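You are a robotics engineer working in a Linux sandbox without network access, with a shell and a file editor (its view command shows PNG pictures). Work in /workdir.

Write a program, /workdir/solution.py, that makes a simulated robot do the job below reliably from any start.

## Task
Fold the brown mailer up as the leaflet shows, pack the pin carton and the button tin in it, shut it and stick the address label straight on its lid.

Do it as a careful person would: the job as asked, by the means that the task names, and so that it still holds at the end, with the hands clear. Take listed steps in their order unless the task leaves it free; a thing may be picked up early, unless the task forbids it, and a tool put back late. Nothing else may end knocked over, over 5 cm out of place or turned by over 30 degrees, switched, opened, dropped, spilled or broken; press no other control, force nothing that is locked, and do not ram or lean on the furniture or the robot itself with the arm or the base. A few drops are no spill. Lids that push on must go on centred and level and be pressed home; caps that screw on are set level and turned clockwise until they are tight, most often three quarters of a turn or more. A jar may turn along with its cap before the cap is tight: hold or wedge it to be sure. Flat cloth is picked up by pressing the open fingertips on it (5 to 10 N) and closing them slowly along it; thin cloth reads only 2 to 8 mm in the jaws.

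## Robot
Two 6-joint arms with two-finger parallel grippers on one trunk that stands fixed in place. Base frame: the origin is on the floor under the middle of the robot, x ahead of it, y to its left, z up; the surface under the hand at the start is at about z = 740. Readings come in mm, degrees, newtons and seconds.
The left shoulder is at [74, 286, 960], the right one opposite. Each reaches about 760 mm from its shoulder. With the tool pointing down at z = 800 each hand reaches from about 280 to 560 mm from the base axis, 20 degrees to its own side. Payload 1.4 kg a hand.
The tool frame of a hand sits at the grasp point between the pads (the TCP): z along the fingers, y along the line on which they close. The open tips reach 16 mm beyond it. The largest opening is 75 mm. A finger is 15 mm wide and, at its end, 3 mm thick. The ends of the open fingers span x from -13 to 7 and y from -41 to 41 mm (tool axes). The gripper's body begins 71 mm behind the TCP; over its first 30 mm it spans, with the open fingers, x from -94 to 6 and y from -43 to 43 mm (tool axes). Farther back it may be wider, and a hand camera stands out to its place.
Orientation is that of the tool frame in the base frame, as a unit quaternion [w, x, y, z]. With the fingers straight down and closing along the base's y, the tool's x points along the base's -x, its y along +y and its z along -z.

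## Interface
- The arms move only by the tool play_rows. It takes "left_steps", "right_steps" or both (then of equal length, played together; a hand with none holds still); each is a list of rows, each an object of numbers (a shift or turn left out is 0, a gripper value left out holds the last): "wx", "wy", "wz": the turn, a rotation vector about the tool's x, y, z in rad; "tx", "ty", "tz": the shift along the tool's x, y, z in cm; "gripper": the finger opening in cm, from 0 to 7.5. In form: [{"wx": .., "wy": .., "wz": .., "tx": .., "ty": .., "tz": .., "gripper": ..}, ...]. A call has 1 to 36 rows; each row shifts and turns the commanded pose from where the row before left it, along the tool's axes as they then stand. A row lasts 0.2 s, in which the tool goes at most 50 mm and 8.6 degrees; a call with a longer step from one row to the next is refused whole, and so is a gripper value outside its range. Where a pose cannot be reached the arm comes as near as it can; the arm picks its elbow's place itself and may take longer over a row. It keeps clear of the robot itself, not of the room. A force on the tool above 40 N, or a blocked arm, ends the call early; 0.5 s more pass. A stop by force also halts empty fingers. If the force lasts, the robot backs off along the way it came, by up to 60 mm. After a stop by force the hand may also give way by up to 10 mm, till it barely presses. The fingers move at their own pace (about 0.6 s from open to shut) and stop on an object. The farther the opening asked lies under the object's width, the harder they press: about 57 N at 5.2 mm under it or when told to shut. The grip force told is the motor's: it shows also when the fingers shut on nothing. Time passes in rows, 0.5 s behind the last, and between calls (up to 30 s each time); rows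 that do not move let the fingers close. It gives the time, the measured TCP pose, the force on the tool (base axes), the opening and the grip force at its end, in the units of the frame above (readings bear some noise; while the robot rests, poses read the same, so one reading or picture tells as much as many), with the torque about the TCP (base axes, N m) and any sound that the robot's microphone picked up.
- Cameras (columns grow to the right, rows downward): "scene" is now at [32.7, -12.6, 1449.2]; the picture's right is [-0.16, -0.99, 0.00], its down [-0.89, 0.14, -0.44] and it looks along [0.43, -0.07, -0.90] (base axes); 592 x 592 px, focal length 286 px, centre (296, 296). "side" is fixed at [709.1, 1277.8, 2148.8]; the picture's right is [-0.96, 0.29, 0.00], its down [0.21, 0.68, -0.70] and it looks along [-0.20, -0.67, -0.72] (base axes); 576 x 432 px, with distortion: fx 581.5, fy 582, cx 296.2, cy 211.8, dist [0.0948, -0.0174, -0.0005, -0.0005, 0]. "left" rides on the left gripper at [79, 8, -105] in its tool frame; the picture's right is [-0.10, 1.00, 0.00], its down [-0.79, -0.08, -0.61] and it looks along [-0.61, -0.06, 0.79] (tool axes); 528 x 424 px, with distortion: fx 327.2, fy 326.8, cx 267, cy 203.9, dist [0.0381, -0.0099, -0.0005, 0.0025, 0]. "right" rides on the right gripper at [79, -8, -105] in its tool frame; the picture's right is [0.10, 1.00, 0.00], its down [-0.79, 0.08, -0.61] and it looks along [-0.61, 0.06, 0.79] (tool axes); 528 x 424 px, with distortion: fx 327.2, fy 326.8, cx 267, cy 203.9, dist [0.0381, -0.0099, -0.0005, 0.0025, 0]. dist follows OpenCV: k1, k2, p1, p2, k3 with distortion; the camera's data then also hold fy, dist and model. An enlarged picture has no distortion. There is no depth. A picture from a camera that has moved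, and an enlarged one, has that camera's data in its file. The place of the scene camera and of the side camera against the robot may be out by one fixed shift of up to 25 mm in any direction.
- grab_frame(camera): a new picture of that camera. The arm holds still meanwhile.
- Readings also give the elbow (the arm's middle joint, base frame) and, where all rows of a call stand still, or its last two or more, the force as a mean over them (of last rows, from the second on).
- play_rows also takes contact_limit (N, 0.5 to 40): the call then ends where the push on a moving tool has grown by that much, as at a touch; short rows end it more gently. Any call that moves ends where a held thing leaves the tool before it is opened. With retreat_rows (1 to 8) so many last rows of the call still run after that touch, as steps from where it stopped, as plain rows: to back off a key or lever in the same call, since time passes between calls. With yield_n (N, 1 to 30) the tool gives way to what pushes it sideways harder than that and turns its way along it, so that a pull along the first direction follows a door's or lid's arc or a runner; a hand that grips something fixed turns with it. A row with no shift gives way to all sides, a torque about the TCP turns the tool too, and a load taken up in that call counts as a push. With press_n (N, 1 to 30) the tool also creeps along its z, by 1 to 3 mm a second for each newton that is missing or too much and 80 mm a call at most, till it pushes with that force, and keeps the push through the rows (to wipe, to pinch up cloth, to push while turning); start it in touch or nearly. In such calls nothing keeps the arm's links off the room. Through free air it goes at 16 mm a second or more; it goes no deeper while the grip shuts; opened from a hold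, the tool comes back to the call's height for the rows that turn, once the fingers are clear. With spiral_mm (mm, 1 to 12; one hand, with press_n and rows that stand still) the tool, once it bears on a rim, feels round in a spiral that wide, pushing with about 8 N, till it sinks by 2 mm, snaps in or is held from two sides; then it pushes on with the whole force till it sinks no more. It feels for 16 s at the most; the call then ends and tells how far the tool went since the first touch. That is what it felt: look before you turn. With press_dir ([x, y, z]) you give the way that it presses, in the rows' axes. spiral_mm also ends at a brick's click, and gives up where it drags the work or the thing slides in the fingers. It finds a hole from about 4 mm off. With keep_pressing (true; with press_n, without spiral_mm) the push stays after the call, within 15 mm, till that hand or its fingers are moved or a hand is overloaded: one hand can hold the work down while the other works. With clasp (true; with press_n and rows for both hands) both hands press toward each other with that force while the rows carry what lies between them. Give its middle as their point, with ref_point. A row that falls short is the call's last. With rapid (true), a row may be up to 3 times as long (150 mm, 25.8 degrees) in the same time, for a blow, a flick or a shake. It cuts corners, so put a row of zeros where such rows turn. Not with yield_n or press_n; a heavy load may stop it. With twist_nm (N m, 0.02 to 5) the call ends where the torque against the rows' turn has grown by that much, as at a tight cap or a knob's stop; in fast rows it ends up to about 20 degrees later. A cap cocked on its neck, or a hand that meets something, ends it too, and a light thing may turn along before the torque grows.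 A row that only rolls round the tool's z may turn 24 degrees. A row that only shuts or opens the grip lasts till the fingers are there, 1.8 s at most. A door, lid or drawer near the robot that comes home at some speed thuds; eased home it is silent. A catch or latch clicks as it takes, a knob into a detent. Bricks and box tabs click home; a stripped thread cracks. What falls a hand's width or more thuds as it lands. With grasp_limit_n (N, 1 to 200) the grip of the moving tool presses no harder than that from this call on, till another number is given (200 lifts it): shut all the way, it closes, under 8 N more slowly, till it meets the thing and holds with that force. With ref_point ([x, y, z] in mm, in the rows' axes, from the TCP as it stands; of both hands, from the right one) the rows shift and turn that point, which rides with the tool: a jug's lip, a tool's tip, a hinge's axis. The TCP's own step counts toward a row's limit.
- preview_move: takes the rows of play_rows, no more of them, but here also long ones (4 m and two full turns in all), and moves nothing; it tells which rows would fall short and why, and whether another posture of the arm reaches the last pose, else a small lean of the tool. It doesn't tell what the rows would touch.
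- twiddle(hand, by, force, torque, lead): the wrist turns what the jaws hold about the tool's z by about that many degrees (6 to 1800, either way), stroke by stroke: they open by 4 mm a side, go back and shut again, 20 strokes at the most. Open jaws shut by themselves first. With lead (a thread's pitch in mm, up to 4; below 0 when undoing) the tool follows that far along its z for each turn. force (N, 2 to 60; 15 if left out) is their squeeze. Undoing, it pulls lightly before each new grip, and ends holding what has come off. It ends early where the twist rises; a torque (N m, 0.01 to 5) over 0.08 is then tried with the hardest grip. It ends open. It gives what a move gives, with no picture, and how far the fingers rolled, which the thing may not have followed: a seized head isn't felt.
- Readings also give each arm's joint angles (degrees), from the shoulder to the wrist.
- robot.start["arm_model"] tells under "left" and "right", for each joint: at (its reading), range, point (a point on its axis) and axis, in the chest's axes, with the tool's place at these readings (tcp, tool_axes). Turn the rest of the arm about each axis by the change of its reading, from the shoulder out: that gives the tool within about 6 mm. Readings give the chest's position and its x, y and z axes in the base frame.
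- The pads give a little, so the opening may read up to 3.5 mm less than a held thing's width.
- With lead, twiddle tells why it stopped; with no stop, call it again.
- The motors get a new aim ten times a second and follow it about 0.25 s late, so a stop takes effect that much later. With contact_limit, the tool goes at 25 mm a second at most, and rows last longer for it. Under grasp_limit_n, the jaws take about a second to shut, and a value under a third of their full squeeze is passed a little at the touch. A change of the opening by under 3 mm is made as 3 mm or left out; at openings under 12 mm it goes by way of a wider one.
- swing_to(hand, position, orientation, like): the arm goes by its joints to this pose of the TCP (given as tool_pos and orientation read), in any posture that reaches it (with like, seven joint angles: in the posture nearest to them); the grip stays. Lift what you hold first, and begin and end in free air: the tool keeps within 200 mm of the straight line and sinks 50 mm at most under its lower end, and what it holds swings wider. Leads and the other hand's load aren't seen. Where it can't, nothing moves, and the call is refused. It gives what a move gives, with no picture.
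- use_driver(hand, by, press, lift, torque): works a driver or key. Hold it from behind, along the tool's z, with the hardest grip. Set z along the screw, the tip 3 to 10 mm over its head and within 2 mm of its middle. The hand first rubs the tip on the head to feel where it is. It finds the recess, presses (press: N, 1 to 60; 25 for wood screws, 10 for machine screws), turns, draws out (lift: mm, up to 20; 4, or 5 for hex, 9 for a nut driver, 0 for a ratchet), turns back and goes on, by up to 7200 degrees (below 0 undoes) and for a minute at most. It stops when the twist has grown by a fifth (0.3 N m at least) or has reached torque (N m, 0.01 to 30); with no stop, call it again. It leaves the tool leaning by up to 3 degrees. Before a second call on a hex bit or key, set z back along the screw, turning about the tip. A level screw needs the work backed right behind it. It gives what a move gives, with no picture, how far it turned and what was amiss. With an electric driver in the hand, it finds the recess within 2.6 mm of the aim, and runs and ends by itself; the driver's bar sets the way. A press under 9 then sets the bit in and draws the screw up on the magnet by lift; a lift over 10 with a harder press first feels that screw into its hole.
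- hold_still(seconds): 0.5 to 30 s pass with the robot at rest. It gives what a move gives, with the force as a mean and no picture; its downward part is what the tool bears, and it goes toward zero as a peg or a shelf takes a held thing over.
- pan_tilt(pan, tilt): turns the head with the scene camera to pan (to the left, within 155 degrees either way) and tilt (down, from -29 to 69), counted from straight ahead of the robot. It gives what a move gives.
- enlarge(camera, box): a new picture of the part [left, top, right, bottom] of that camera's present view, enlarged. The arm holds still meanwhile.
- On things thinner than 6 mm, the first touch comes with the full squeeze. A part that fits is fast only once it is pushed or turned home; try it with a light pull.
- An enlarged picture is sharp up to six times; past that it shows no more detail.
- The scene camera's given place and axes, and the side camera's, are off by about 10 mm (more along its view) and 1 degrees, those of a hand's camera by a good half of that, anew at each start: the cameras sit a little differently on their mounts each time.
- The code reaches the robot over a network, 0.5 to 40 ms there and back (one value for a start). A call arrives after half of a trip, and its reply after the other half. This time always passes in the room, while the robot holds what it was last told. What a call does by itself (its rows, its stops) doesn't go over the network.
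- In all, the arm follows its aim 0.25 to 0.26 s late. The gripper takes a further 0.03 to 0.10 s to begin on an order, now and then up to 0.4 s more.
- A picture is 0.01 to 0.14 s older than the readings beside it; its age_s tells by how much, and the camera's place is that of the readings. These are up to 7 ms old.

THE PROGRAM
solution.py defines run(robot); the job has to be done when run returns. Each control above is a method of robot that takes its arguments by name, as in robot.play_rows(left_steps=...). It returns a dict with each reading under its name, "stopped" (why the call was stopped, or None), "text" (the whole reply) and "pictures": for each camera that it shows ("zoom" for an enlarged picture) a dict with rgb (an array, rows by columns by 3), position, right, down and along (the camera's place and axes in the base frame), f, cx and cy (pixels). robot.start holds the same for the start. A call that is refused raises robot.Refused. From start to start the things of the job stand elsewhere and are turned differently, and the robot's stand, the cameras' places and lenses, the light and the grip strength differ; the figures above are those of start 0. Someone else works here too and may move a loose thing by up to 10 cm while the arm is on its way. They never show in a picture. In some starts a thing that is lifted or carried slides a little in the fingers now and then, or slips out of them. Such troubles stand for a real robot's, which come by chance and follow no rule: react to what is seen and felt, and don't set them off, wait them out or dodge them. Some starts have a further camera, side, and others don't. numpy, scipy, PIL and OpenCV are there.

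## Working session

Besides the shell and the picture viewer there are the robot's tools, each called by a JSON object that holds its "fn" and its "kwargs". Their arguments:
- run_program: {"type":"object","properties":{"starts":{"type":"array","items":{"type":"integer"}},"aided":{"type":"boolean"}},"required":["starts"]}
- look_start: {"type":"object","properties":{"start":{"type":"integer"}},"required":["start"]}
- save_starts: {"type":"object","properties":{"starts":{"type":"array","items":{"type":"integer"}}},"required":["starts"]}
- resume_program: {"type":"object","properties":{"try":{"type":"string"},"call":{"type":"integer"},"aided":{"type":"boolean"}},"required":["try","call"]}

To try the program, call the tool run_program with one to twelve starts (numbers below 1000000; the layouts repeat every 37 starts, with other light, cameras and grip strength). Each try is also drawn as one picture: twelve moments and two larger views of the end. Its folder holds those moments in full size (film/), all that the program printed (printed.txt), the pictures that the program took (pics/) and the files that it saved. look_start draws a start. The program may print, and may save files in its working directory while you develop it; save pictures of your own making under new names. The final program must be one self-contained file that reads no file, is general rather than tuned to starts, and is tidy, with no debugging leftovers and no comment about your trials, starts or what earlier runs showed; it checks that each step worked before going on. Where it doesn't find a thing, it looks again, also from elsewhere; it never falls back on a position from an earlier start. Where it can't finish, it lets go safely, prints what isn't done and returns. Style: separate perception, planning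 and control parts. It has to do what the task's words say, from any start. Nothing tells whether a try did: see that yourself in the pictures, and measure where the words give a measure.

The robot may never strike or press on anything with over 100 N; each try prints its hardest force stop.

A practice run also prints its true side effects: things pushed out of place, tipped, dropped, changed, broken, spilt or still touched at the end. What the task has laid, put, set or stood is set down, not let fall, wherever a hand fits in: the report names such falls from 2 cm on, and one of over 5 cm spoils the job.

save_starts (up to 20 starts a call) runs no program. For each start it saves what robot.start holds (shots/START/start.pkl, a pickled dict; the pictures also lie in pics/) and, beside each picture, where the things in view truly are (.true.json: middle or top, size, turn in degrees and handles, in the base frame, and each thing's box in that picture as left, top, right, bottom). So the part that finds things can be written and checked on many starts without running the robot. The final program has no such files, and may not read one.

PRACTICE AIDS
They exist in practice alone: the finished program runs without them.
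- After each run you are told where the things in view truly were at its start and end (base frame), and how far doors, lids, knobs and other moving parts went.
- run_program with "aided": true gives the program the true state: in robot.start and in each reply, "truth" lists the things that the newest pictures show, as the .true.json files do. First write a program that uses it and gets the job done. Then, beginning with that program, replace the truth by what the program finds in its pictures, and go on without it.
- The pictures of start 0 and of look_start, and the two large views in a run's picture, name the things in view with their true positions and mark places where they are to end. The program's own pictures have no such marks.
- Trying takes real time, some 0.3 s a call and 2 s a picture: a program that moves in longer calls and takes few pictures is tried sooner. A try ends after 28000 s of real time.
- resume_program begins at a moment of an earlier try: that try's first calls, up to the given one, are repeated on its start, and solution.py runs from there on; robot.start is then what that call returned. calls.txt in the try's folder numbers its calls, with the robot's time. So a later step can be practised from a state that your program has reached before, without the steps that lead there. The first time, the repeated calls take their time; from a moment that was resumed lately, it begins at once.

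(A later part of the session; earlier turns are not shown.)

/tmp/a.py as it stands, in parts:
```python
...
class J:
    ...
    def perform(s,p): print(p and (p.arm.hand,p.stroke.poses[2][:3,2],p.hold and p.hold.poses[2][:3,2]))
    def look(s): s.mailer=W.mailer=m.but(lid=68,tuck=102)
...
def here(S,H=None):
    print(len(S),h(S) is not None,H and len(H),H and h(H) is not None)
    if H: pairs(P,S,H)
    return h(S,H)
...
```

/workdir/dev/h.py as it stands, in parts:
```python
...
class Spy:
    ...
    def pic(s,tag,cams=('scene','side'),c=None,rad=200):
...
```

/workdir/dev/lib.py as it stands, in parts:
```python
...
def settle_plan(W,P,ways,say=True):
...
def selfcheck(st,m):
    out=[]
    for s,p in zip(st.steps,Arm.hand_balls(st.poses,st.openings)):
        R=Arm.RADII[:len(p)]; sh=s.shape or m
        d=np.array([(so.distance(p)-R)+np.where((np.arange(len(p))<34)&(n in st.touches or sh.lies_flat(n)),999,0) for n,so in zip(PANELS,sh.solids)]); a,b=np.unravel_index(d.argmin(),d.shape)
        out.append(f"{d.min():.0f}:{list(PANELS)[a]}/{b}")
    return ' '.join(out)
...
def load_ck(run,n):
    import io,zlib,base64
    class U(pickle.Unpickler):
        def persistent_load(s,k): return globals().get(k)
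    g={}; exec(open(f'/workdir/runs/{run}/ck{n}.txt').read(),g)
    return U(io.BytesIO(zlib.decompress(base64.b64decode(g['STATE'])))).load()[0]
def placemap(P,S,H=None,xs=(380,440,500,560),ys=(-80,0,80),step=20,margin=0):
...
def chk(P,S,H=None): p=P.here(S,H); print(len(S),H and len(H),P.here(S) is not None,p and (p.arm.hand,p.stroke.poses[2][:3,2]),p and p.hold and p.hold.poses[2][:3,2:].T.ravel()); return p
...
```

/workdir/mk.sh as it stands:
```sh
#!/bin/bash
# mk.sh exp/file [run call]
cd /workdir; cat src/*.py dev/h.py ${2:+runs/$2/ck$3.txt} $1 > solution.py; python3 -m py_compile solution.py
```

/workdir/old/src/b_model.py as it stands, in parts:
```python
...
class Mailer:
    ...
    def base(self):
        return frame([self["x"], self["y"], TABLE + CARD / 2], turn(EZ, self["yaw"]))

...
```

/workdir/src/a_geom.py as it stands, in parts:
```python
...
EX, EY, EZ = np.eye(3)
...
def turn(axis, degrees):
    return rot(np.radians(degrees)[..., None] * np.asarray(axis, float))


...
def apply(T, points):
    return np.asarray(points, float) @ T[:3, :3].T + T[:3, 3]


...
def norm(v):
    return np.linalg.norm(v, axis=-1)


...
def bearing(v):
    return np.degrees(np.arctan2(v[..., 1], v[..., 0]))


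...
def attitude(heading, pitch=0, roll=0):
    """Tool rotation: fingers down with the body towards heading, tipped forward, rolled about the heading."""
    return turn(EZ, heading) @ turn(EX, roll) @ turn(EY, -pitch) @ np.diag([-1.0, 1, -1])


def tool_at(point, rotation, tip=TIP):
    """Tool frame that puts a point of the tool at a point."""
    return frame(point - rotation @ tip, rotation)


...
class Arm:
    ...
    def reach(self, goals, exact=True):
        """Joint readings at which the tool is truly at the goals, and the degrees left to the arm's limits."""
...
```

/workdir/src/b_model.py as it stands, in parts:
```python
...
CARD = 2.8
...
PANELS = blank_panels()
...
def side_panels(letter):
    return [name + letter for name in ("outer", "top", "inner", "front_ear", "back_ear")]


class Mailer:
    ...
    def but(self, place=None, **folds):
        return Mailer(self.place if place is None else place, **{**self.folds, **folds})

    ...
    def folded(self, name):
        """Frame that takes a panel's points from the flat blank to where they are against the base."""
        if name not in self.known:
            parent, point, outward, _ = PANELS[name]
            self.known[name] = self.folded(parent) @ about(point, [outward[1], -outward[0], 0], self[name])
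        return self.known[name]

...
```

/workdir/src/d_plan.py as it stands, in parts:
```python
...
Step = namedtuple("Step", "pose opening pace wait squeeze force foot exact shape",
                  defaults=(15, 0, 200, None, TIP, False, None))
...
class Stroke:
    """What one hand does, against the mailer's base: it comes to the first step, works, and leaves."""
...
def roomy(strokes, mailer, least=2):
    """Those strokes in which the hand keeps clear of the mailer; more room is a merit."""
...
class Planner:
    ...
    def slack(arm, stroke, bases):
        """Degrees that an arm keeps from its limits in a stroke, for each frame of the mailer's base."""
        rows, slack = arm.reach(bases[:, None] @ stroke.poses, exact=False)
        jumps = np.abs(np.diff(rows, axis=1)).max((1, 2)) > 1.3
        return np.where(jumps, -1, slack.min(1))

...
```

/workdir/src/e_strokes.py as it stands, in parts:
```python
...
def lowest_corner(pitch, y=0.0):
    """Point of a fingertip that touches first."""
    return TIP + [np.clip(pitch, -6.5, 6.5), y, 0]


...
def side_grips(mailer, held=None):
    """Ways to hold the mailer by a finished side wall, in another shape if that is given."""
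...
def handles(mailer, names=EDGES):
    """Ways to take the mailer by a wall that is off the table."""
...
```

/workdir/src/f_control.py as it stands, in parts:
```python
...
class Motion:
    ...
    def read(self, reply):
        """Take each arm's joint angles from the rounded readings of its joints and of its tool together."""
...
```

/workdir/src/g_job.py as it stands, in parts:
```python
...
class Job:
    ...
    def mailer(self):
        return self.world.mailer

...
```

```bash
cd /workdir && ls runs | tail -12; ls runs/084_start28; tail -60 runs/084_start28/printed.txt | cut -c1-260
```

```text
074_start28
074_start9
075_start9
076_start28
077_start28
078_start28
079_start28
080_start28
081_start28
082_start28
083_start28
084_start28
calls.txt
ck873.txt
film
film.png
m.png
pics
printed.txt
solution.py
  do right z=[-0.1  0.6 -0.8] at=[-57. -96. 211.] n=10 hold [-95.  20.  75.] cpu=3
    846 l tip=[-88.  21.  68.] e=[-0.  1.  0.] F=[1. 0. 2.] w=0/37 B=[0. 0.],0,0 
    847 l tip=[-90.  19.  60.] e=[-2. -1.  0.] F=[-4. -3.  2.] w=0/37 B=[0. 0.],0,0 
    848 l tip=[-92.  19.  56.] e=[24. -1. 23.] F=[-1.  1. 17.] w=0/37 B=[0. 0.],0,0 
    850 r tip=[-60. -64. 138.] e=[ 0. -1.  1.] F=[ 0. -0.  2.] w=0/37 B=[0. 0.],0,0 
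    851 r tip=[-60. -60. 117.] e=[-0. -2. -2.] F=[ 1. -4.  2.] w=0/37 B=[0. 0.],0,0 
    852 r tip=[-59. -64.  86.] e=[-0. -3. -3.] F=[ 1. -2.  4.] w=0/37 B=[0. 0.],0,0 tuck=69 lid=63
    853 r tip=[-59. -58.  83.] e=[-1. -7. -4.] F=[-1. -6.  3.] w=0/37 B=[0. 0.],0,0 tuck=82
    858 r tip=[-59. -42.  89.] e=[-1. -9. -7.] F=[-0. -9.  2.] w=0/37 B=[0. 0.],0,0 tuck=106 lid=56 back=88
    861 r tip=[-58. -43.  79.] e=[-1. -8. -7.] F=[ 1. -2.  3.] w=0/37 B=[0. 0.],0,0 tuck=110
    864 r tip=[-59. -44.  71.] e=[-2. -6. -5.] F=[ 1. -2.  2.] w=0/37 B=[0. 0.],0,0 
    867 r tip=[-60. -56.  71.] e=[-2. -4. -6.] F=[ 0.  3. -2.] w=0/37 B=[0. 0.],0,0 tuck=98
    868 r tip=[-57. -75. 138.] e=[-1.  1. -2.] F=[-0.  1. -4.] w=0/37 B=[0. 0.],0,0 tuck=61 lid=42
    870 l tip=[-89.  20.  61.] e=[-0.  0.  1.] F=[-1.  1.  1.] w=0/37 B=[0. 0.],0,0 
    871 l tip=[-89.  19.  65.] e=[-1. -1. -3.] F=[ 7.  5. -2.] w=0/37 B=[0. 0.],0,0 
    872 l tip=[-115.   18.  121.] e=[-2. -2. -4.] F=[ 8.  4. -0.] w=0/37 B=[0. 0.],0,0 
#873 t=2193 [560. -91. -59.] front=90 back=89 lid=42 tuck=61 oR=90 tR=91 iR=88 beR=90 feR=90 wR=103 oL=90 tL=84 iL=96 beL=90 feL=90 wL=103 
real 69 cpu 4
```

View /workdir/runs/084_start28/m.png

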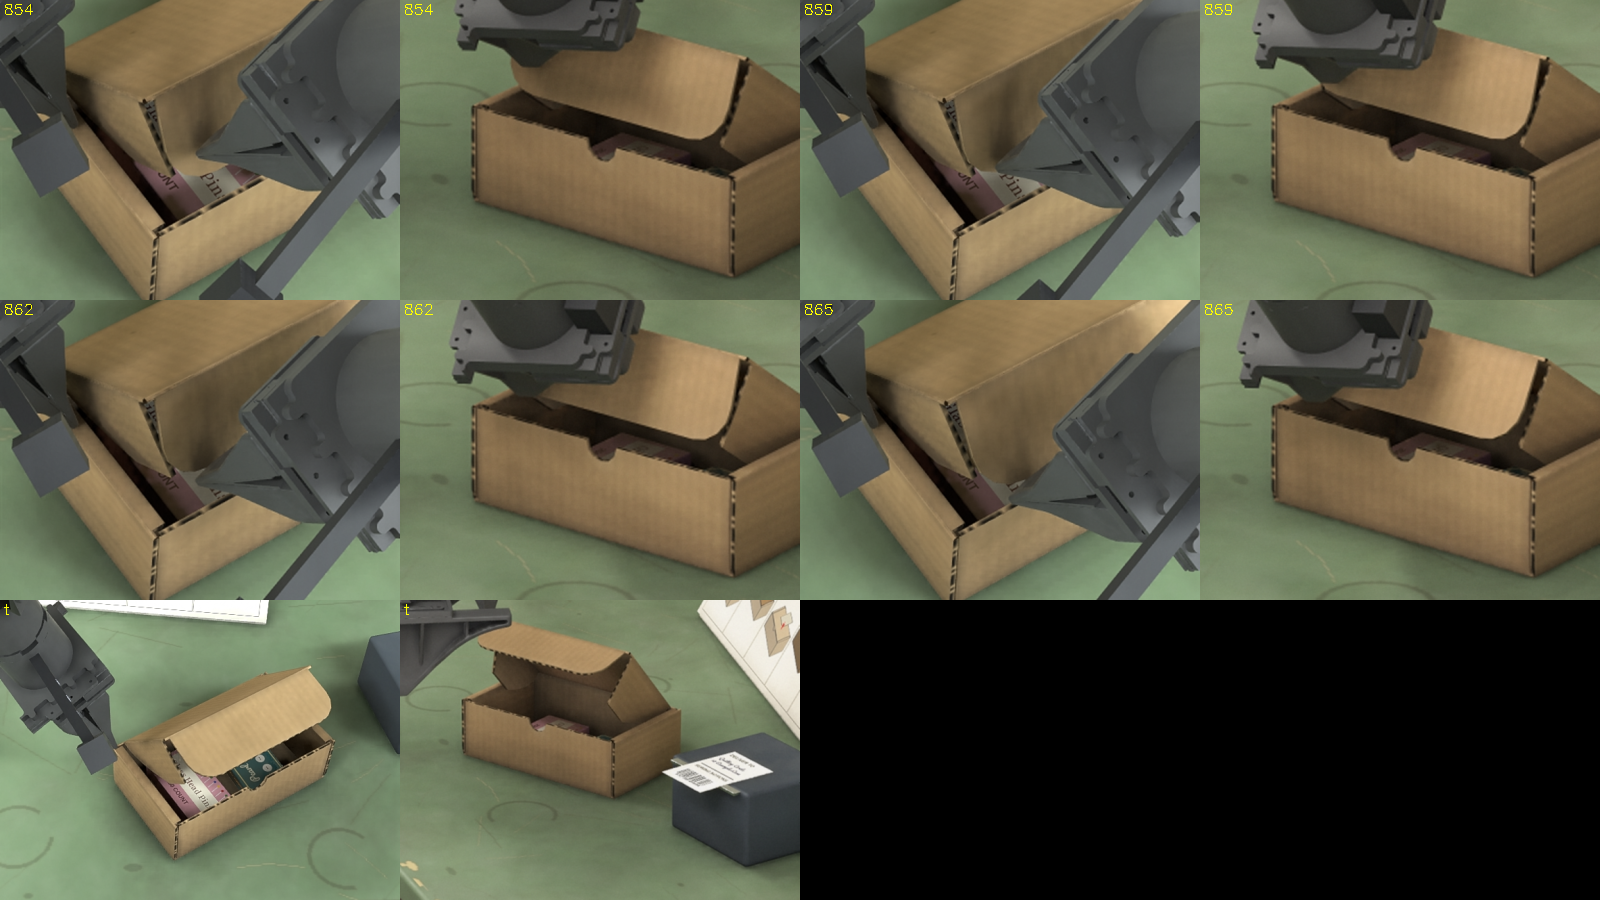

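```bash
cd /workdir && python3 -c "
import json,glob
f=glob.glob('shots/28/pics/*scene*.true.json')[0]
d=json.load(open(f))
d=d if isinstance(d,list) else d.get('things',d)
for t in d: print(t)
" | cut -c1-420 | head -24
```

```text
{'name': 'brown mailer', 'centre': [403.0, -1.0, 741.0], 'size': [186.0, 108.0, 3.0], 'yaw': -98.0, 'tilt': 0, 'foot_top_z': [740.0, 743.0], 'box': [261, 344, 332, 387]}
{'name': 'pin carton', 'centre': [676.0, 223.0, 748.0], 'size': [90.0, 52.0, 17.0], 'yaw': -140.0, 'tilt': 0, 'foot_top_z': [740.0, 757.0]}
{'name': 'brown mailer inside', 'top': [406.0, -2.0, 743.0], 'size': [142.0, 81.0], 'yaw': -98.0}
{'name': 'button tin', 'centre': [388.0, 336.0, 748.0], 'size': [80.0, 50.0, 17.0], 'yaw': 18.0, 'tilt': 0, 'foot_top_z': [740.0, 757.0], 'box': [162, 357, 184, 388]}
{'name': 'address label', 'centre': [608.0, -337.0, 815.0], 'size': [60.0, 85.0, 0.0], 'yaw': -78.0, 'tilt': 0, 'foot_top_z': [814.0, 816.0], 'box': [397, 290, 415, 301]}
{'name': 'brown mailer right front ear', 'centre': [307.0, -103.0, 741.0], 'handles': [[308.0, -122.0, 741.0]], 'moves': 'turns', 'axis': [-0.99, 0.13, 0.0], 'pivot': [308.0, -79.0, 741.0], 'now': -0.0, 'shut_open': [90.0, 0.0], 'box': [329, 388, 349, 409]}
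{'name': 'brown mailer left front ear', 'centre': [337.0, 122.0, 741.0], 'handles': [[343.0, 140.0, 741.0]], 'moves': 'turns', 'axis': [0.99, -0.13, 0.0], 'pivot': [331.0, 99.0, 741.0], 'now': -0.0, 'shut_open': [90.0, 0.0], 'box': [240, 379, 262, 401]}
{'name': 'brown mailer right outer wall', 'centre': [386.0, -123.0, 741.0], 'moves': 'turns', 'axis': [-0.99, 0.13, 0.0], 'pivot': [390.0, -94.0, 741.0], 'now': -0.0, 'shut_open': [90.0, 0.0], 'box': [331, 350, 354, 390]}
{'name': 'brown mailer left wall top', 'centre': [423.0, 152.0, 741.0], 'moves': 'turns', 'axis': [0.99, -0.13, 0.0], 'pivot': [422.0, 149.0, 741.0], 'now': 0.0, 'shut_open': [90.0, 0.0], 'box': [237, 343, 248, 377]}
{'name': 'brown mailer left inner wall', 'centre': [427.0, 184.0, 741.0], 'handles': [[430.0, 204.0, 741.0]], 'moves': 'turns', 'axis': [0.99, -0.13, 0.0], 'pivot': [423.0, 155.0, 741.0], 'now': 0.0, 'shut_open': [90.0, 0.0], 'box': [217, 342, 246, 376]}
{'name': 'brown mailer left outer wall', 'centre': [419.0, 120.0, 741.0], 'moves': 'turns', 'axis': [0.99, -0.13, 0.0], 'pivot': [415.0, 91.0, 741.0], 'now': -0.0, 'shut_open': [90.0, 0.0], 'box': [239, 342, 268, 380]}
{'name': 'brown mailer right wall top', 'centre': [382.0, -155.0, 741.0], 'moves': 'turns', 'axis': [-0.99, 0.13, 0.0], 'pivot': [383.0, -151.0, 741.0], 'now': 0.0, 'shut_open': [90.0, 0.0], 'box': [353, 353, 356, 389]}
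{'name': 'brown mailer front wall', 'centre': [321.0, 10.0, 741.0], 'moves': 'turns', 'axis': [0.13, 0.99, 0.0], 'pivot': [349.0, 6.0, 741.0], 'now': -0.0, 'shut_open': [90.0, 0.0], 'box': [257, 380, 330, 410]}
{'name': 'brown mailer right inner wall', 'centre': [378.0, -186.0, 741.0], 'handles': [[375.0, -207.0, 741.0]], 'moves': 'turns', 'axis': [-0.99, 0.13, 0.0], 'pivot': [382.0, -158.0, 741.0], 'now': 0.0, 'shut_open': [90.0, 0.0], 'box': [355, 356, 379, 390]}
{'name': 'brown mailer right back ear', 'centre': [468.0, -125.0, 741.0], 'handles': [[462.0, -142.0, 741.0]], 'moves': 'turns', 'axis': [-0.99, 0.13, 0.0], 'pivot': [474.0, -101.0, 741.0], 'now': 0.0, 'shut_open': [90.0, 0.0], 'box': [331, 334, 349, 351]}
{'name': 'brown mailer left back ear', 'centre': [498.0, 101.0, 741.0], 'handles': [[497.0, 119.0, 741.0]], 'moves': 'turns', 'axis': [0.99, -0.13, 0.0], 'pivot': [497.0, 77.0, 741.0], 'now': 0.0, 'shut_open': [90.0, 0.0], 'box': [253, 328, 272, 344]}
```

```bash
cd /workdir && cat > exp/t10.py <<'EOF'
JOB=TruthJob
def rims(m,F=14):
    S=[]
    for s,y,heading,pitch,lean in product((-1,),(20,),(90,-90),(0,10,20),(18,24)):
        R = turn(EY, lean * s) @ attitude(heading, pitch); x=88*s
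        above, near, on = (Step(tool_at(np.array([x, y, z]) - back * R[:, 2], R, lowest_corner(pitch)), 0) for z, back in ((70, 60), (68, 0), (60, 0)))
        S.append(Stroke([above, near._replace(exact=True), on._replace(pace=3), on._replace(pace=5, force=-F * EZ)], [on._replace(pace=5), near, above], [x, y, 0], side_panels("R" if s>0 else "L"),-pitch-lean))
    return roomy(S,m,1)
def tuck_ins(mailer):
    """Ways to shut the lid with one fingertip on it and the other on the tuck flap, to guide that behind the front wall."""
    lid, tuck, strokes = mailer["lid"], mailer["tuck"], []
    for heading, pitch in product((0, 180), (10, 25, 40)):
        def at(lid, tuck, on_tuck, on_lid, up=0, aside=0, **options):
            shape = mailer.but(lid=lid, tuck=tuck)
            a = apply(shape.folded("tuck"), [0, 216.6 + on_tuck, -CARD / 2 - aside])
            b = apply(shape.folded("lid"), [0, 216.6 - on_lid, -CARD / 2])
            R = turn(EX, bearing((b - a)[1:])) @ attitude(heading, pitch)
            return Step(tool_at((a + b) / 2 + up * EZ, R, lowest_corner(pitch)), norm(b - a), 6, shape=shape, **options)
        work = [at(lid, tuck, 35, 40, 60), at(lid, tuck, 35, 40, 14, exact=True), at(lid, tuck, 35, 40), at(52, 85, 32, 40),
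                at(56, 110, 28, 40), at(63, 110, 25, 40), at(70, 106, 20, 36), at(78, 96, 12, 32, aside=10), at(90, 88, 8, 25, aside=14),
                at(90, 88, 8, 25, aside=14, force=-12 * EZ, wait=3)]
        strokes.append(Stroke(work, [at(90, 88, 8, 25, up, 14) for up in (0, 15, 70)], [0, -30, 0], ["lid", "tuck"]))
    return roomy(strokes, mailer)
def main(j,spy):
    global VERBOSE,PICS
    VERBOSE=True; PICS=('side',)
    m=j.mailer
    j.perform(j.planner.here(tuck_ins(m))); j.look(); spy.hold_still(seconds=20); j.look(); spy.pic('t',('side',))
EOF
./mk.sh exp/t10.py 084_start28 873
```

```text
(no output)
```

{"fn": "resume_program", "kwargs": {"try": "084_start28", "call": 873, "aided": true}}

```text
start 28: the program ran to its end; ended at 2193 s after 0 calls; force stops 0; side effects: none; picture: runs/085_start28/film.png
truly, at the start (base frame, mm): brown mailer middle [403.0, -1.0, 741.0], turned -98.0 degrees; pin carton middle [676.0, 223.0, 748.0], turned -140.0 degrees; brown mailer inside top [406.0, -2.0, 743.0], turned -98.0 degrees; button tin middle [388.0, 336.0, 748.0], turned 18.0 degrees; address label middle [608.0, -337.0, 815.0], turned -78.0 degrees; brown mailer right front ear middle [307.0, -103.0, 741.0], turned to -0.0 degrees (shut 90.0, open 0.0); brown mailer left front ear middle [337.0, 122.0, 741.0], turned to -0.0 degrees (shut 90.0, open 0.0); brown mailer right outer wall middle [386.0, -123.0, 741.0], turned to -0.0 degrees (shut 90.0, open 0.0); brown mailer left wall top middle [423.0, 152.0, 741.0], turned to 0.0 degrees (shut 90.0, open 0.0); brown mailer left inner wall middle [427.0, 184.0, 741.0], turned to 0.0 degrees (shut 90.0, open 0.0); brown mailer left outer wall middle [419.0, 120.0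, 741.0], turned to -0.0 degrees (shut 90.0, open 0.0); brown mailer right wall top middle [382.0, -155.0, 741.0], turned to 0.0 degrees (shut 90.0, open 0.0); brown mailer front wall middle [321.0, 10.0, 741.0], turned to -0.0 degrees (shut 90.0, open 0.0); brown mailer right inner wall middle [378.0, -186.0, 741.0], turned to 0.0 degrees (shut 90.0, open 0.0); brown mailer right back ear middle [468.0, -125.0, 741.0], turned to 0.0 degrees (shut 90.0, open 0.0); brown mailer left back ear middle [498.0, 101.0, 741.0], turned to 0.0 degrees (shut 90.0, open 0.0)
truly, at the end (base frame, mm): brown mailer middle [560.0, -91.0, 741.0], turned -59.0 degrees; pin carton middle [541.0, -59.0, 751.0], turned -150.0 degrees; brown mailer inside top [563.0, -89.0, 743.0], turned -59.0 degrees; button tin middle [574.0, -121.0, 751.0], turned 26.0 degrees; address label middle [608.0, -337.0, 815.0], turned -78.0 degrees; brown mailer left lid wing middle [524.0, -22.0, 826.0], turned to 102.7 degrees (shut 90.0, open 0.0); brown mailer left wall top middle [514.0, -13.0, 800.0], turned to 83.6 degrees (shut 90.0, open 0.0); brown mailer left outer wall middle [512.0, -11.0, 771.0], turned to 89.5 degrees (shut 90.0, open 0.0); brown mailer left inner wall middle [516.0, -17.0, 772.0], turned to 95.6 degrees (shut 90.0, open 0.0); brown mailer lid middle [577.0, -81.0, 839.0], turned to 42.1 degrees (shut 90.0, open 0.0); brown mailer tuck flap middle [526.0, -111.0, 872.0], turned to 60.8 degrees (shut 90.0, open 0.0); brown mailer back wall middle [607.0, -63.0, 771.0], turned to 89.4 degrees (shut 90.0, open 0.0); brown mailer front wall middle [513.0, -119.0, 770.0], turned to 89.9 degrees (shut 90.0, open 0.0); brown mailer right lid wing middle [603.0, -155.0, 826.0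], turned to 102.9 degrees (shut 90.0, open 0.0); brown mailer right wall top middle [606.0, -168.0, 799.0], turned to 91.3 degrees (shut 90.0, open 0.0); brown mailer right inner wall middle [604.0, -165.0, 771.0], turned to 88.0 degrees (shut 90.0, open 0.0)
truly, parts that move: brown mailer right front ear turns from 90 (shut) to 0 (open) degrees: -0 at the start, -0 to -0 on the way, -0 at the end; brown mailer left front ear turns from 90 (shut) to 0 (open) degrees: -0 at the start, -0 to -0 on the way, -0 at the end; brown mailer right outer wall turns from 90 (shut) to 0 (open) degrees: -0 at the start, -0 to -0 on the way, -0 at the end; brown mailer left wall top turns from 90 (shut) to 0 (open) degrees: 0 at the start, 0 to 83.6 on the way, 83.6 at the end; brown mailer left inner wall turns from 90 (shut) to 0 (open) degrees: 0 at the start, 0 to 95.7 on the way, 95.6 at the end; brown mailer left outer wall turns from 90 (shut) to 0 (open) degrees: -0 at the start, -0 to 90.4 on the way, 89.5 at the end; brown mailer right wall top turns from 90 (shut) to 0 (open) degrees: 0 at the start, 0 to 91.3 on the way, 91.3 at the end; brown mailer front wall turns from 90 (shut) to 0 (open) degrees: -0 at the start, -0 to 89.9 on the way, 89.9 at the end
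de',))
    ~~~~~~~~~^^^^^^^^^^^^^^^^^^^^^^^^^^^^^
  File "solution.py", line 1511, in perform
    T=plan.stroke.poses[0]; print(f"  do {plan.arm.hand} z={T[:3,2].round(1)} at={T[:3,3].round()} n={len(plan.stroke.steps)}",'hold '+str(plan.hold.poses[2][:3,3].round()) if plan.hold else '',f'cpu={time.process_time():.0f}')
      ^^^^^^^^^^^
AttributeError: 'NoneType' object has no attribute 'stroke'

real 0 cpu 1
```

```bash
cd /workdir && cat > /tmp/a.py <<'EOF'
exec(open('dev/lib.py').read())
TruthJob=None
exec(open('exp/t10.py').read())
d=load_ck('084_start28',873); P=d['planner']; m=P.world.mailer
S=tuck_ins(m); print(len(S))
for s in S: print([P.slack(a,s,m.base[None]) for a in P.arms], selfcheck(s,m))
placemap(P,S)
EOF
python3 /tmp/a.py
```

```text
6
[array([-17.2]), array([-24.6])] 81:wingR/0 63:wingR/10 57:wingR/16 44:front/3 35:front/3 25:front/3 18:front/3 14:front/3 11:front/3 11:front/3 11:front/3 15:front/3 65:front/3
[array([-17.2]), array([-24.3])] 82:wingL/49 54:lid/49 45:tuck/49 35:tuck/49 33:tuck/49 25:front/3 18:front/3 14:front/3 11:front/3 11:front/3 11:front/3 15:front/3 65:front/3
[array([-17.2]), array([-25.2])] 64:lid/49 44:wingL/49 40:wingL/49 38:wingL/49 35:front/3 25:front/3 18:front/3 14:front/3 11:front/3 11:front/3 11:front/3 15:front/3 65:front/3
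[array([-48.1]), array([-27.4])] 81:wingL/1 63:wingL/11 57:wingL/17 44:front/2 35:front/2 25:front/2 18:front/2 14:front/2 11:front/2 11:front/2 11:front/2 15:front/2 65:front/2
[array([-53.]), array([-30.2])] 82:wingR/49 54:lid/49 45:tuck/49 35:tuck/49 33:tuck/49 25:front/2 18:front/2 14:front/2 11:front/2 11:front/2 11:front/2 15:front/2 65:front/2
[array([-57.8]), array([-34.6])] 64:lid/49 44:wingR/49 40:wingR/49 38:wingR/49 35:front/2 25:front/2 18:front/2 14:front/2 11:front/2 11:front/2 11:front/2 15:front/2 65:front/2
     yaw  -180 -160 -140 -120 -100  -80  -60  -40  -20    0   20   40   60   80  100  120  140  160
 380  -80    r    r    r    r    r    l    l    l    l    r    r    r    r    r    l    l    l    l
 380    0    l    r    r    r    r    l    l    l    l    l    r    r    r    r    l    l    l    l
 380   80    l    r    r    r    r    l    l    l    l    l    l    r    r    r    l    l    l    l
 440  -80    r    r    r    r    r    l    l    l    l    r    r    r    r    r    r    l    l    l
 440    0    l    r    r    r    r    l    l    l    l    l    r    r    r    r    l    l    l    l
 440   80    l    r    r    r    r    l    l    l    l    l    l    r    r    r    l    l    l    l
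 500  -80    r    r    r    r    r    .    l    l    r    r    r    r    r    r    .    .    l    r
 500    0    r    r    r    r    .    .    l    l    l    r    r    r    r    .    .    l    l    l
 500   80    l    l    r    r    .    .    l    l    l    l    r    r    r    .    .    l    l    l
 560  -80    r    r    r    r    .    .    .    .    .    r    r    r    .    .    .    .    .    .
 560    0    .    r    r    .    .    .    .    l    l    .    r    r    .    .    .    .    l    l
 560   80    l    .    .    .    .    .    .    l    l    l    .    r    .    .    .    .    l    l
```

```bash
cd /workdir && cat >> exp/t10.py <<'EOF'
def shove(m):
    S=[]
    for heading,pitch in product(range(0,360,15),(10,25,40)):
        def at(y,z,x=0,**o): return Step(tool_at(np.array([x,y,z]),attitude(heading,pitch),lowest_corner(pitch)),0,8,**o)
        S.append(Stroke([at(30,130,112),at(30,20,112),at(30,20,60)],[at(30,20,70),at(30,150,75)],(),list(PANELS)))
    return S
EOF
cat > /tmp/a.py <<'EOF'
exec(open('dev/lib.py').read())
TruthJob=None
exec(open('exp/t10.py').read())
d=load_ck('084_start28',873); P=d['planner']; m=P.world.mailer
print(len(side_grips(m)),len(handles(m)))
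chk(P,handles(m))
try: settle_plan(P.world,P,lambda m:(tuck_ins(m),None))
except Exception as e: print(e)
d=load_ck('081_start28',681); P=d['planner']; m=P.world.mailer; print(m.place,m.folds)
EOF
python3 /tmp/a.py
```

```text
0 0
0 None False None None
cannot unpack non-iterable NoneType object
[ 508. -100.  -69.] {'base': 0.0, 'front': 89.8, 'back': 90.1, 'lid': 1.3, 'tuck': 39.9, 'outerR': 89.5, 'topR': 91.1, 'innerR': 88.2, 'back_earR': 89.5, 'front_earR': 89.5, 'wingR': 103.0, 'outerL': 89.6, 'topL': 83.5, 'innerL': 95.7, 'back_earL': 89.5, 'front_earL': 89.5, 'wingL': 102.9, 'heel': 0.0, 'rear': 0.0}
```

```bash
cd /workdir && python3 - <<'EOF'
s=open('exp/t10.py').read()
s=s[:s.index('def shove')]+'''def shove(m):
    S=[]
    for heading,pitch,roll in product(range(0,360,15),(0,10,25),(0,)):
        def at(y,z,x=-18,**o): return Step(tool_at(np.array([x,y,z]),attitude(heading,pitch),lowest_corner(pitch)),0,8,**o)
        if roomy([Stroke([at(66,130),at(66,25)],[])],m): S.append(Stroke([at(75,130),at(75,25),at(-20,25)],[at(-10,25),at(-5,150)],(),list(PANELS)))
    return S
'''
s=s.replace('''    VERBOSE=True; PICS=('side',)
    m=j.mailer
''','''    Stroke.room,r=(lambda *a:50),Stroke.room
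    p=j.planner.here(shove(j.mailer)); Stroke.room=r
    j.perform(p); j.look()
    VERBOSE=True; PICS=('side',)
    m=j.mailer
''').replace('''    Stroke.room,r=(lambda *a:50),Stroke.room
    p=j.planner.here(shove(j.mailer)); Stroke.room=r''','''    S=shove(j.mailer); Stroke.room,r=(lambda *a:50),Stroke.room
    p=j.planner.here(S); Stroke.room=r''')
open('exp/t10.py','w').write(s)
EOF
cat > /tmp/a.py <<'EOF'
exec(open('dev/lib.py').read())
TruthJob=None
exec(open('exp/t10.py').read())
d=load_ck('084_start28',873); P=d['planner']; m=P.world.mailer
S=shove(m); Stroke.room=lambda *a:50
chk(P,S)
EOF
python3 /tmp/a.py
```

```text
0 None False None None
```

```bash
cd /workdir && sed -i 's/at(66,130),at(66,25)/at(70,130),at(70,42)/; s/at(75,25),at(-20,25)\],\[at(-10,25)/at(75,42),at(-15,42)],[at(-5,42)/' exp/t10.py && python3 /tmp/a.py && ./mk.sh exp/t10.py 084_start28 873
```

```text
32 None False None None
```

```bash
cd /workdir && cat >> /tmp/a.py <<'EOF'
print(sorted([(round(float(P.slack(a,s,m.base[None])[0]),1),a.hand,tuple(s.poses[0][:3,2].round(1))) for a in P.arms for s in S])[-4:])
EOF
python3 /tmp/a.py
```

```text
32 None False None None
[(-17.2, 'right', (0.4, -0.1, -0.9)), (-17.2, 'right', (0.4, 0.0, -0.9)), (-17.2, 'right', (0.4, 0.1, -0.9)), (-17.2, 'right', (0.4, 0.2, -0.9))]
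```

```bash
cd /workdir && grep -h "^#\|  do" runs/081_start28/printed.txt runs/082_start28/printed.txt | sed 's/front=.*back=[0-9]*//; s/oR=.*feR=90//; s/oL=.*feL=90//' | cut -c1-150
```

```text
  do right z=[-0.8  0.  -0.5] at=[185.  52. 170.] n=17 hold [-102.  -19.   73.] cpu=1
#413 t=1182 [ 550.   -1. -158.]   wR=-2  
  do left z=[ 0.   0.5 -0.9] at=[ 90. -57. 123.] n=13  cpu=2
#430 t=1214 [ 529.  -44. -130.]   wR=-2  
  do right z=[-0.7 -0.  -0.7] at=[174.  56. 184.] n=17 hold [-99. -19.  75.] cpu=2
#463 t=1288 [ 527.  -43. -132.]   wR=56  
  do left z=[ 0.   0.5 -0.9] at=[-90. -57. 123.] n=10  cpu=4
#477 t=1314 [ 530.  -41. -130.]   wR=56  
  do right z=[-0.8 -0.  -0.5] at=[179.  49. 160.] n=16 hold [-99. -19.  75.] cpu=4
#506 t=1388 [ 530.  -41. -130.]   wR=103  
  do left z=[ 0.   0.5 -0.9] at=[-90. -57. 123.] n=13  cpu=6
#525 t=1416 [551. -80. -91.]   wR=103  
  do left z=[ 0.   0.5 -0.9] at=[-90. -57. 123.] n=10  cpu=8
#539 t=1441 [550. -78. -90.]   wR=103  
  do left z=[ 0.9  0.  -0.3] at=[-193.   47.  153.] n=17 hold [100. -14.  75.] cpu=8
#573 t=1522 [549. -78. -90.]   wR=103  wL=58 
  do left z=[ 0.   0.6 -0.8] at=[-90. -75. 111.] n=10  cpu=10
#588 t=1554 [529. -96. -80.]   wR=103  wL=58 
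  do left z=[ 0.8  0.  -0.5] at=[-179.   47.  160.] n=16 hold [100. -14.  75.] cpu=10
#620 t=1631 [ 529. -100.  -80.]   wR=103  wL=103 
  do left z=[ 0.7 -0.  -0.7] at=[-61. -52.  93.] n=20  cpu=12
#647 t=1676 [ 507. -100.  -70.]   wR=103  wL=103 
  do left z=[ 0.7  0.  -0.7] at=[-86.  48. 253.] n=17 hold [ 99. -19.  75.] cpu=12
#681 t=1756 [ 508. -100.  -69.]  tuck=40  wR=103  wL=103 
  do right z=[-0.1  0.6 -0.8] at=[  3.  19. 274.] n=11 hold [-102.  -15.   73.] cpu=16
#705 t=1817 [538. -91. -69.]  lid=38 tuck=44  wR=103  wL=103 
  do left z=[ 0.6  0.3 -0.8] at=[-30. -51. 240.] n=11 hold [102. -19.  73.] cpu=19
#729 t=1878 [538. -91. -69.]  lid=48 tuck=44  wR=103  wL=103 
  do left z=[ 0.4  0.5 -0.8] at=[-22. -78. 224.] n=11 hold [102. -19.  73.] cpu=22
#751 t=1931 [539. -90. -69.]  lid=51 tuck=44  wR=103  wL=103 
  do left z=[ 0.4  0.5 -0.8] at=[-22. -83. 219.] n=11 hold [102. -19.  73.] cpu=26
#774 t=1986 [539. -90. -70.]  lid=51 tuck=44  wR=103  wL=103 
  do left z=[ 0.4  0.5 -0.8] at=[-22. -83. 218.] n=11 hold [102. -19.  73.] cpu=29
#797 t=2040 [540. -90. -70.]  lid=51 tuck=44  wR=103  wL=103 
#413 t=11feL=90 
#430 t=12feL=90 
#463 t=12feL=90 
#477 t=13feL=90 
#506 t=13feL=90 
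#525 t=14feL=90 
#539 t=14feL=90 
#573 t=15feL=90 wL=58 
#588 t=15feL=90 wL=58 
#620 t=16feL=90 wL=103 
#647 t=16feL=90 wL=103 
#681 t=17feL=90 wL=103 
#705 t=18feL=90 wL=103 
#729 t=18feL=90 wL=103 
#751 t=19feL=90 wL=103 
#774 t=19feL=90 wL=103 
#797 t=20feL=90 wL=103 
  do right z=[ 0.   0.5 -0.9] at=[  -0. -117.  153.] n=11 hold [-94.  45.  77.] cpu=1
#819 t=2096 [547. -91. -66.]  lid=51 tuck=55  wR=103  wL=103 
  do right z=[-0.1  0.6 -0.8] at=[  3. -95. 212.] n=10 hold [-94.  45.  77.] cpu=5
#841 t=2145 [560. -91. -59.]  lid=51 tuck=55  wR=103  wL=103 
```

```bash
cd /workdir && cat > /tmp/a.py <<'EOF'
exec(open('dev/lib.py').read())
TruthJob=None
exec(open('exp/t10.py').read().replace('(10, 25, 40)):\n        def at(lid','(10, 25, 40,50)):\n        def at(lid').replace('[0, 216.6','[X0, 216.6'))
d=load_ck('081_start28',751); P=d['planner']; m=P.world.mailer
for X0 in (0,-25,-50):
  S=tuck_ins(m); print(len(S))
  for s in S[:4]: print([P.slack(a,s,m.base[None]) for a in P.arms], P.arms[0].reach(m.base@s.poses)[1])
EOF
python3 /tmp/a.py
```

```text
8
[array([-17.2]), array([-25.2])] [-17.2 -17.2 -17.2 -17.2 -17.2 -17.2 -17.2 -17.2 -17.2 -17.2 -17.2 -17.2 -17.2]
[array([-17.2]), array([-27.])] [-17.2 -17.2 -17.2 -17.2 -17.2 -17.2 -17.2 -17.2  -0.1  -0.1  -0.1  -4.6 -17.2]
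[array([-17.2]), array([-30.4])] [-17.2 -17.2 -17.2  14.7  26.4  31.7  36.2  33.1  40.6  40.6  40.6  39.6  33.7]
[array([6.8]), array([-34.])] [ 6.8 17.6 19.7 37.5 44.4 48.1 51.4 49.4 54.8 54.8 54.8 54.3 50.4]
8
[array([-17.2]), array([-25.6])] [-17.2 -17.2 -17.2 -17.2 -17.2 -17.2 -17.2 -17.2 -17.2 -17.2 -17.2 -17.2 -17.2]
[array([-17.2]), array([-27.8])] [-17.2 -17.2 -17.2 -17.2 -17.2   5.2  14.    7.3  20.9  20.9  20.9  19.    7.4]
[array([-17.2]), array([-31.8])] [-17.2 -17.2  -5.3  28.1  37.5  42.1  46.1  43.3  50.1  50.1  50.1  49.1  43.9]
[array([21.3]), array([-35.7])] [21.3 29.2 30.9 46.4 52.8 56.2 59.3 57.5 62.7 62.7 62.7 62.1 58.4]
6
[array([-17.2]), array([-25.8])] [-17.2 -17.2 -17.2 -17.2 -17.2 -17.2 -17.2 -17.2 -17.2 -17.2 -17.2 -17.2 -17.2]
[array([-17.2]), array([-28.6])] [-17.2 -17.2 -17.2 -10.   15.4  22.9  28.7  24.2  34.   34.   34.   32.5  24.3]
[array([-5.6]), array([-32.9])] [-5.6 12.3 15.3 38.3 46.7 50.9 54.6 52.  58.3 58.3 58.3 57.5 52.5]
[array([31.3]), array([-37.1])] [31.3 38.1 39.7 54.1 60.2 63.5 66.5 64.7 69.8 69.8 69.8 69.3 65.6]
```

```bash
cd /workdir && python3 - <<'EOF'
s=open('exp/t10.py').read().replace('(10, 25, 40)):\n        def at(lid','(10, 25, 40,50)):\n        def at(lid')
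a=s.index('    S=shove'); b=s.index('    VERBOSE=True')
s=s[:a]+s[b:]; s=s[:s.index('def shove')]
s=s.replace('at(52, 85, 32, 40)','at(54, 85, 32, 40)')
open('exp/t10.py','w').write(s)
EOF
./mk.sh exp/t10.py 081_start28 751
```

```text
(no output)
```

{"fn": "resume_program", "kwargs": {"try": "081_start28", "call": 751, "aided": true}}

```text
start 28: the program ran to its end; ended at 1998 s after 31 calls; force stops 0; side effects: none; picture: runs/086_start28/film.png
truly, at the start (base frame, mm): brown mailer middle [403.0, -1.0, 741.0], turned -98.0 degrees; pin carton middle [676.0, 223.0, 748.0], turned -140.0 degrees; brown mailer inside top [406.0, -2.0, 743.0], turned -98.0 degrees; button tin middle [388.0, 336.0, 748.0], turned 18.0 degrees; address label middle [608.0, -337.0, 815.0], turned -78.0 degrees; brown mailer right front ear middle [307.0, -103.0, 741.0], turned to -0.0 degrees (shut 90.0, open 0.0); brown mailer left front ear middle [337.0, 122.0, 741.0], turned to -0.0 degrees (shut 90.0, open 0.0); brown mailer right outer wall middle [386.0, -123.0, 741.0], turned to -0.0 degrees (shut 90.0, open 0.0); brown mailer left wall top middle [423.0, 152.0, 741.0], turned to 0.0 degrees (shut 90.0, open 0.0); brown mailer left inner wall middle [427.0, 184.0, 741.0], turned to 0.0 degrees (shut 90.0, open 0.0); brown mailer left outer wall middle [419.0, 120.0, 741.0], turned to -0.0 degrees (shut 90.0, open 0.0); brown mailer right wall top middle [382.0, -155.0, 741.0], turned to 0.0 degrees (shut 90.0, open 0.0); brown mailer front wall middle [321.0, 10.0, 741.0], turned to -0.0 degrees (shut 90.0, open 0.0); brown mailer right inner wall middle [378.0, -186.0, 741.0], turned to 0.0 degrees (shut 90.0, open 0.0); brown mailer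 right back ear middle [468.0, -125.0, 741.0], turned to 0.0 degrees (shut 90.0, open 0.0); brown mailer left back ear middle [498.0, 101.0, 741.0], turned to 0.0 degrees (shut 90.0, open 0.0)
truly, at the end (base frame, mm): brown mailer middle [541.0, -89.0, 741.0], turned -70.0 degrees; pin carton middle [528.0, -55.0, 751.0], turned -160.0 degrees; button tin middle [549.0, -122.0, 751.0], turned 16.0 degrees; address label middle [608.0, -337.0, 815.0], turned -78.0 degrees; brown mailer tuck flap middle [487.0, -110.0, 857.0], turned to 42.1 degrees (shut 90.0, open 0.0); brown mailer lid middle [551.0, -86.0, 830.0], turned to 53.2 degrees (shut 90.0, open 0.0); brown mailer left lid wing middle [512.0, -18.0, 814.0], turned to 102.7 degrees (shut 90.0, open 0.0); brown mailer front wall middle [491.0, -108.0, 770.0], turned to 90.5 degrees (shut 90.0, open 0.0); brown mailer right lid wing middle [566.0, -163.0, 814.0], turned to 103.0 degrees (shut 90.0, open 0.0); brown mailer left wall top middle [510.0, -5.0, 800.0], turned to 83.5 degrees (shut 90.0, open 0.0); brown mailer right wall top middle [573.0, -174.0, 799.0], turned to 91.2 degrees (shut 90.0, open 0.0); brown mailer left front ear middle [482.0, -15.0, 769.0], turned to 89.5 degrees (shut 90.0, open 0.0); brown mailer left inner wall middle [511.0, -8.0, 772.0], turned to 95.7 degrees (shut 90.0, open 0.0); brown mailer left outer wall middle [509.0, -2.0, 771.0], turned to 89.6 degrees (shut 90.0, open 0.0); brown mailer right front ear middle [545.0, -184.0, 769.0], turned to 89.5 degrees (shut 90.0, open 0.0); brown mailer back wall middle [591.0, -71.0, 771.0], turned to 91.2 degrees (shut 90.0, open 0.0)
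truly, parts that move: brown mailer right front ear turns from 90 (shut) to 0 (open) degrees: -0 at the start, -0 to 89.5 on the way, 89.5 at the end; brown mailer left front ear turns from 90 (shut) to 0 (open) degrees: -0 at the start, -0 to 89.5 on the way, 89.5 at the end; brown mailer right outer wall turns from 90 (shut) to 0 (open) degrees: -0 at the start, -0 to 90.4 on the way, 89.5 at the end; brown mailer left wall top turns from 90 (shut) to 0 (open) degrees: 0 at the start, 0 to 83.8 on the way, 83.5 at the end; brown mailer left inner wall turns from 90 (shut) to 0 (open) degrees: 0 at the start, 0 to 97.3 on the way, 95.7 at the end; brown mailer left outer wall turns from 90 (shut) to 0 (open) degrees: -0 at the start, -0 to 90.4 on the way, 89.6 at the end; brown mailer right wall top turns from 90 (shut) to 0 (open) degrees: 0 at the start, 0 to 93 on the way, 91.2 at the end; brown mailer front wall turns from 90 (shut) to 0 (open) degrees: -0 at the start, -0 to 90.7 on the way, 90.5 at the end
  do left z=[ 0.8 -0.2 -0.6] at=[ -8. -25. 185.] n=13  cpu=1
    757 l tip=[  5. -27. 130.] e=[0. 1. 1.] F=[-0.  0.  1.] w=71/0 B=[0. 0.],0,0 
    760 l tip=[  4. -27. 116.] e=[-0.  1.  1.] F=[-1. -1.  2.] w=71/0 B=[0. 0.],0,0 
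    762 l tip=[  4. -27.  98.] e=[ 0. -1. -2.] F=[ 6.  5. -1.] w=55/0 B=[0. 0.],0,0 lid=68
    764 l tip=[  5. -24.  95.] e=[ 1. -1. -2.] F=[ 7.  4. -0.] w=42/0 B=[0. 1.],-1,0 lid=74
    766 l tip=[  6. -27.  87.] e=[ 2. -1. -1.] F=[4. 2. 0.] w=42/0 B=[0. 1.],-1,0 lid=78
    768 l tip=[  7. -32.  82.] e=[ 2.  1. -0.] F=[ 5.  3. -2.] w=38/0 B=[-0.  2.],-1,0 lid=82
    770 l tip=[  9. -42.  80.] e=[3. 0. 4.] F=[0. 0. 3.] w=45/0 B=[-0.  2.],-1,0 lid=77
    772 l tip=[  7. -47.  63.] e=[2. 3. 5.] F=[1. 0. 3.] w=42/1 B=[-0.  2.],-1,0 lid=86
    774 l tip=[  3. -47.  56.] e=[39. 22. 41.] F=[-2. -3. 14.] w=42/2 B=[-0.  2.],-1,0 tuck=42
    776 l tip=[  9. -48.  63.] e=[4. 2. 4.] F=[-3. -2. -0.] w=42/0 B=[-0.  2.],-1,0 
    777 l tip=[  8. -48.  73.] e=[ 3.  2. -1.] F=[ 0. -0. -2.] w=42/0 B=[-0.  2.],-1,0 lid=80
    778 l tip=[  6. -49. 127.] e=[ 1.  0. -2.] F=[ 2.  1. -2.] w=42/0 B=[-0.  2.],-1,0 lid=53
#779 t=1977 [541. -89. -70.] front=90 back=91 lid=53 tuck=42 oR=90 tR=91 iR=88 beR=90 feR=90 wR=103 oL=90 tL=84 iL=96 beL=90 feL=90 wL=103 
#781 t=1998 [541. -89. -70.] front=90 back=91 lid=53 tuck=42 oR=90 tR=91 iR=88 beR=90 feR=90 wR=103 oL=90 tL=84 iL=96 beL=90 feL=90 wL=103 
real 61 cpu 2
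```

```bash
cd /workdir && python3 - <<'EOF'
s=open('exp/t10.py').read().replace('[0, 216.6','[-25, 216.6')
s=s.replace('''at(lid, tuck, 35, 40, 60), at(lid, tuck, 35, 40, 14, exact=True), at(lid, tuck, 35, 40), at(54, 85, 32, 40),''','''at(lid, tuck, 42, 38, 45), at(lid, tuck, 42, 38, 14, exact=True), at(lid, tuck, 42, 38), at(62, 68, 42, 38), at(60, 88, 40, 38),''').replace('at(56, 110, 28, 40)','at(56, 110, 34, 40)')
open('exp/t10.py','w').write(s)
EOF
cat > /tmp/a.py <<'EOF'
exec(open('dev/lib.py').read())
TruthJob=None
exec(open('exp/t10.py').read())
d=load_ck('084_start28',873); P=d['planner']; m=P.world.mailer
S=tuck_ins(m); chk(P,S)
for s in S[:4]: print([P.slack(a,s,m.base[None]) for a in P.arms], P.arms[0].reach(m.base@s.poses)[1])
EOF
python3 /tmp/a.py; ./mk.sh exp/t10.py 084_start28 873
```

```text
8 None True ('left', array([ 0.8, -0.2, -0.6])) None
[array([-17.2]), array([-21.1])] [-17.2 -17.2 -17.2 -17.2 -17.2 -17.2 -17.2 -17.2 -17.2 -17.2 -17.2 -17.2 -17.2 -17.2]
[array([-17.2]), array([-21.3])] [-17.2 -17.2 -17.2 -17.2 -17.2 -17.2 -17.2 -17.2 -17.2 -17.2 -17.2 -17.2 -17.2 -17.2]
[array([-17.2]), array([-22.9])] [-17.2 -17.2  -8.2  32.9  37.   34.5  32.6  35.9  33.9  39.5  39.5  39.5  38.4  32.3]
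[array([24.1]), array([-25.1])] [24.1 29.2 30.9 50.5 53.2 51.3 50.  52.4 51.1 55.1 55.1 55.1 54.5 50.5]
```

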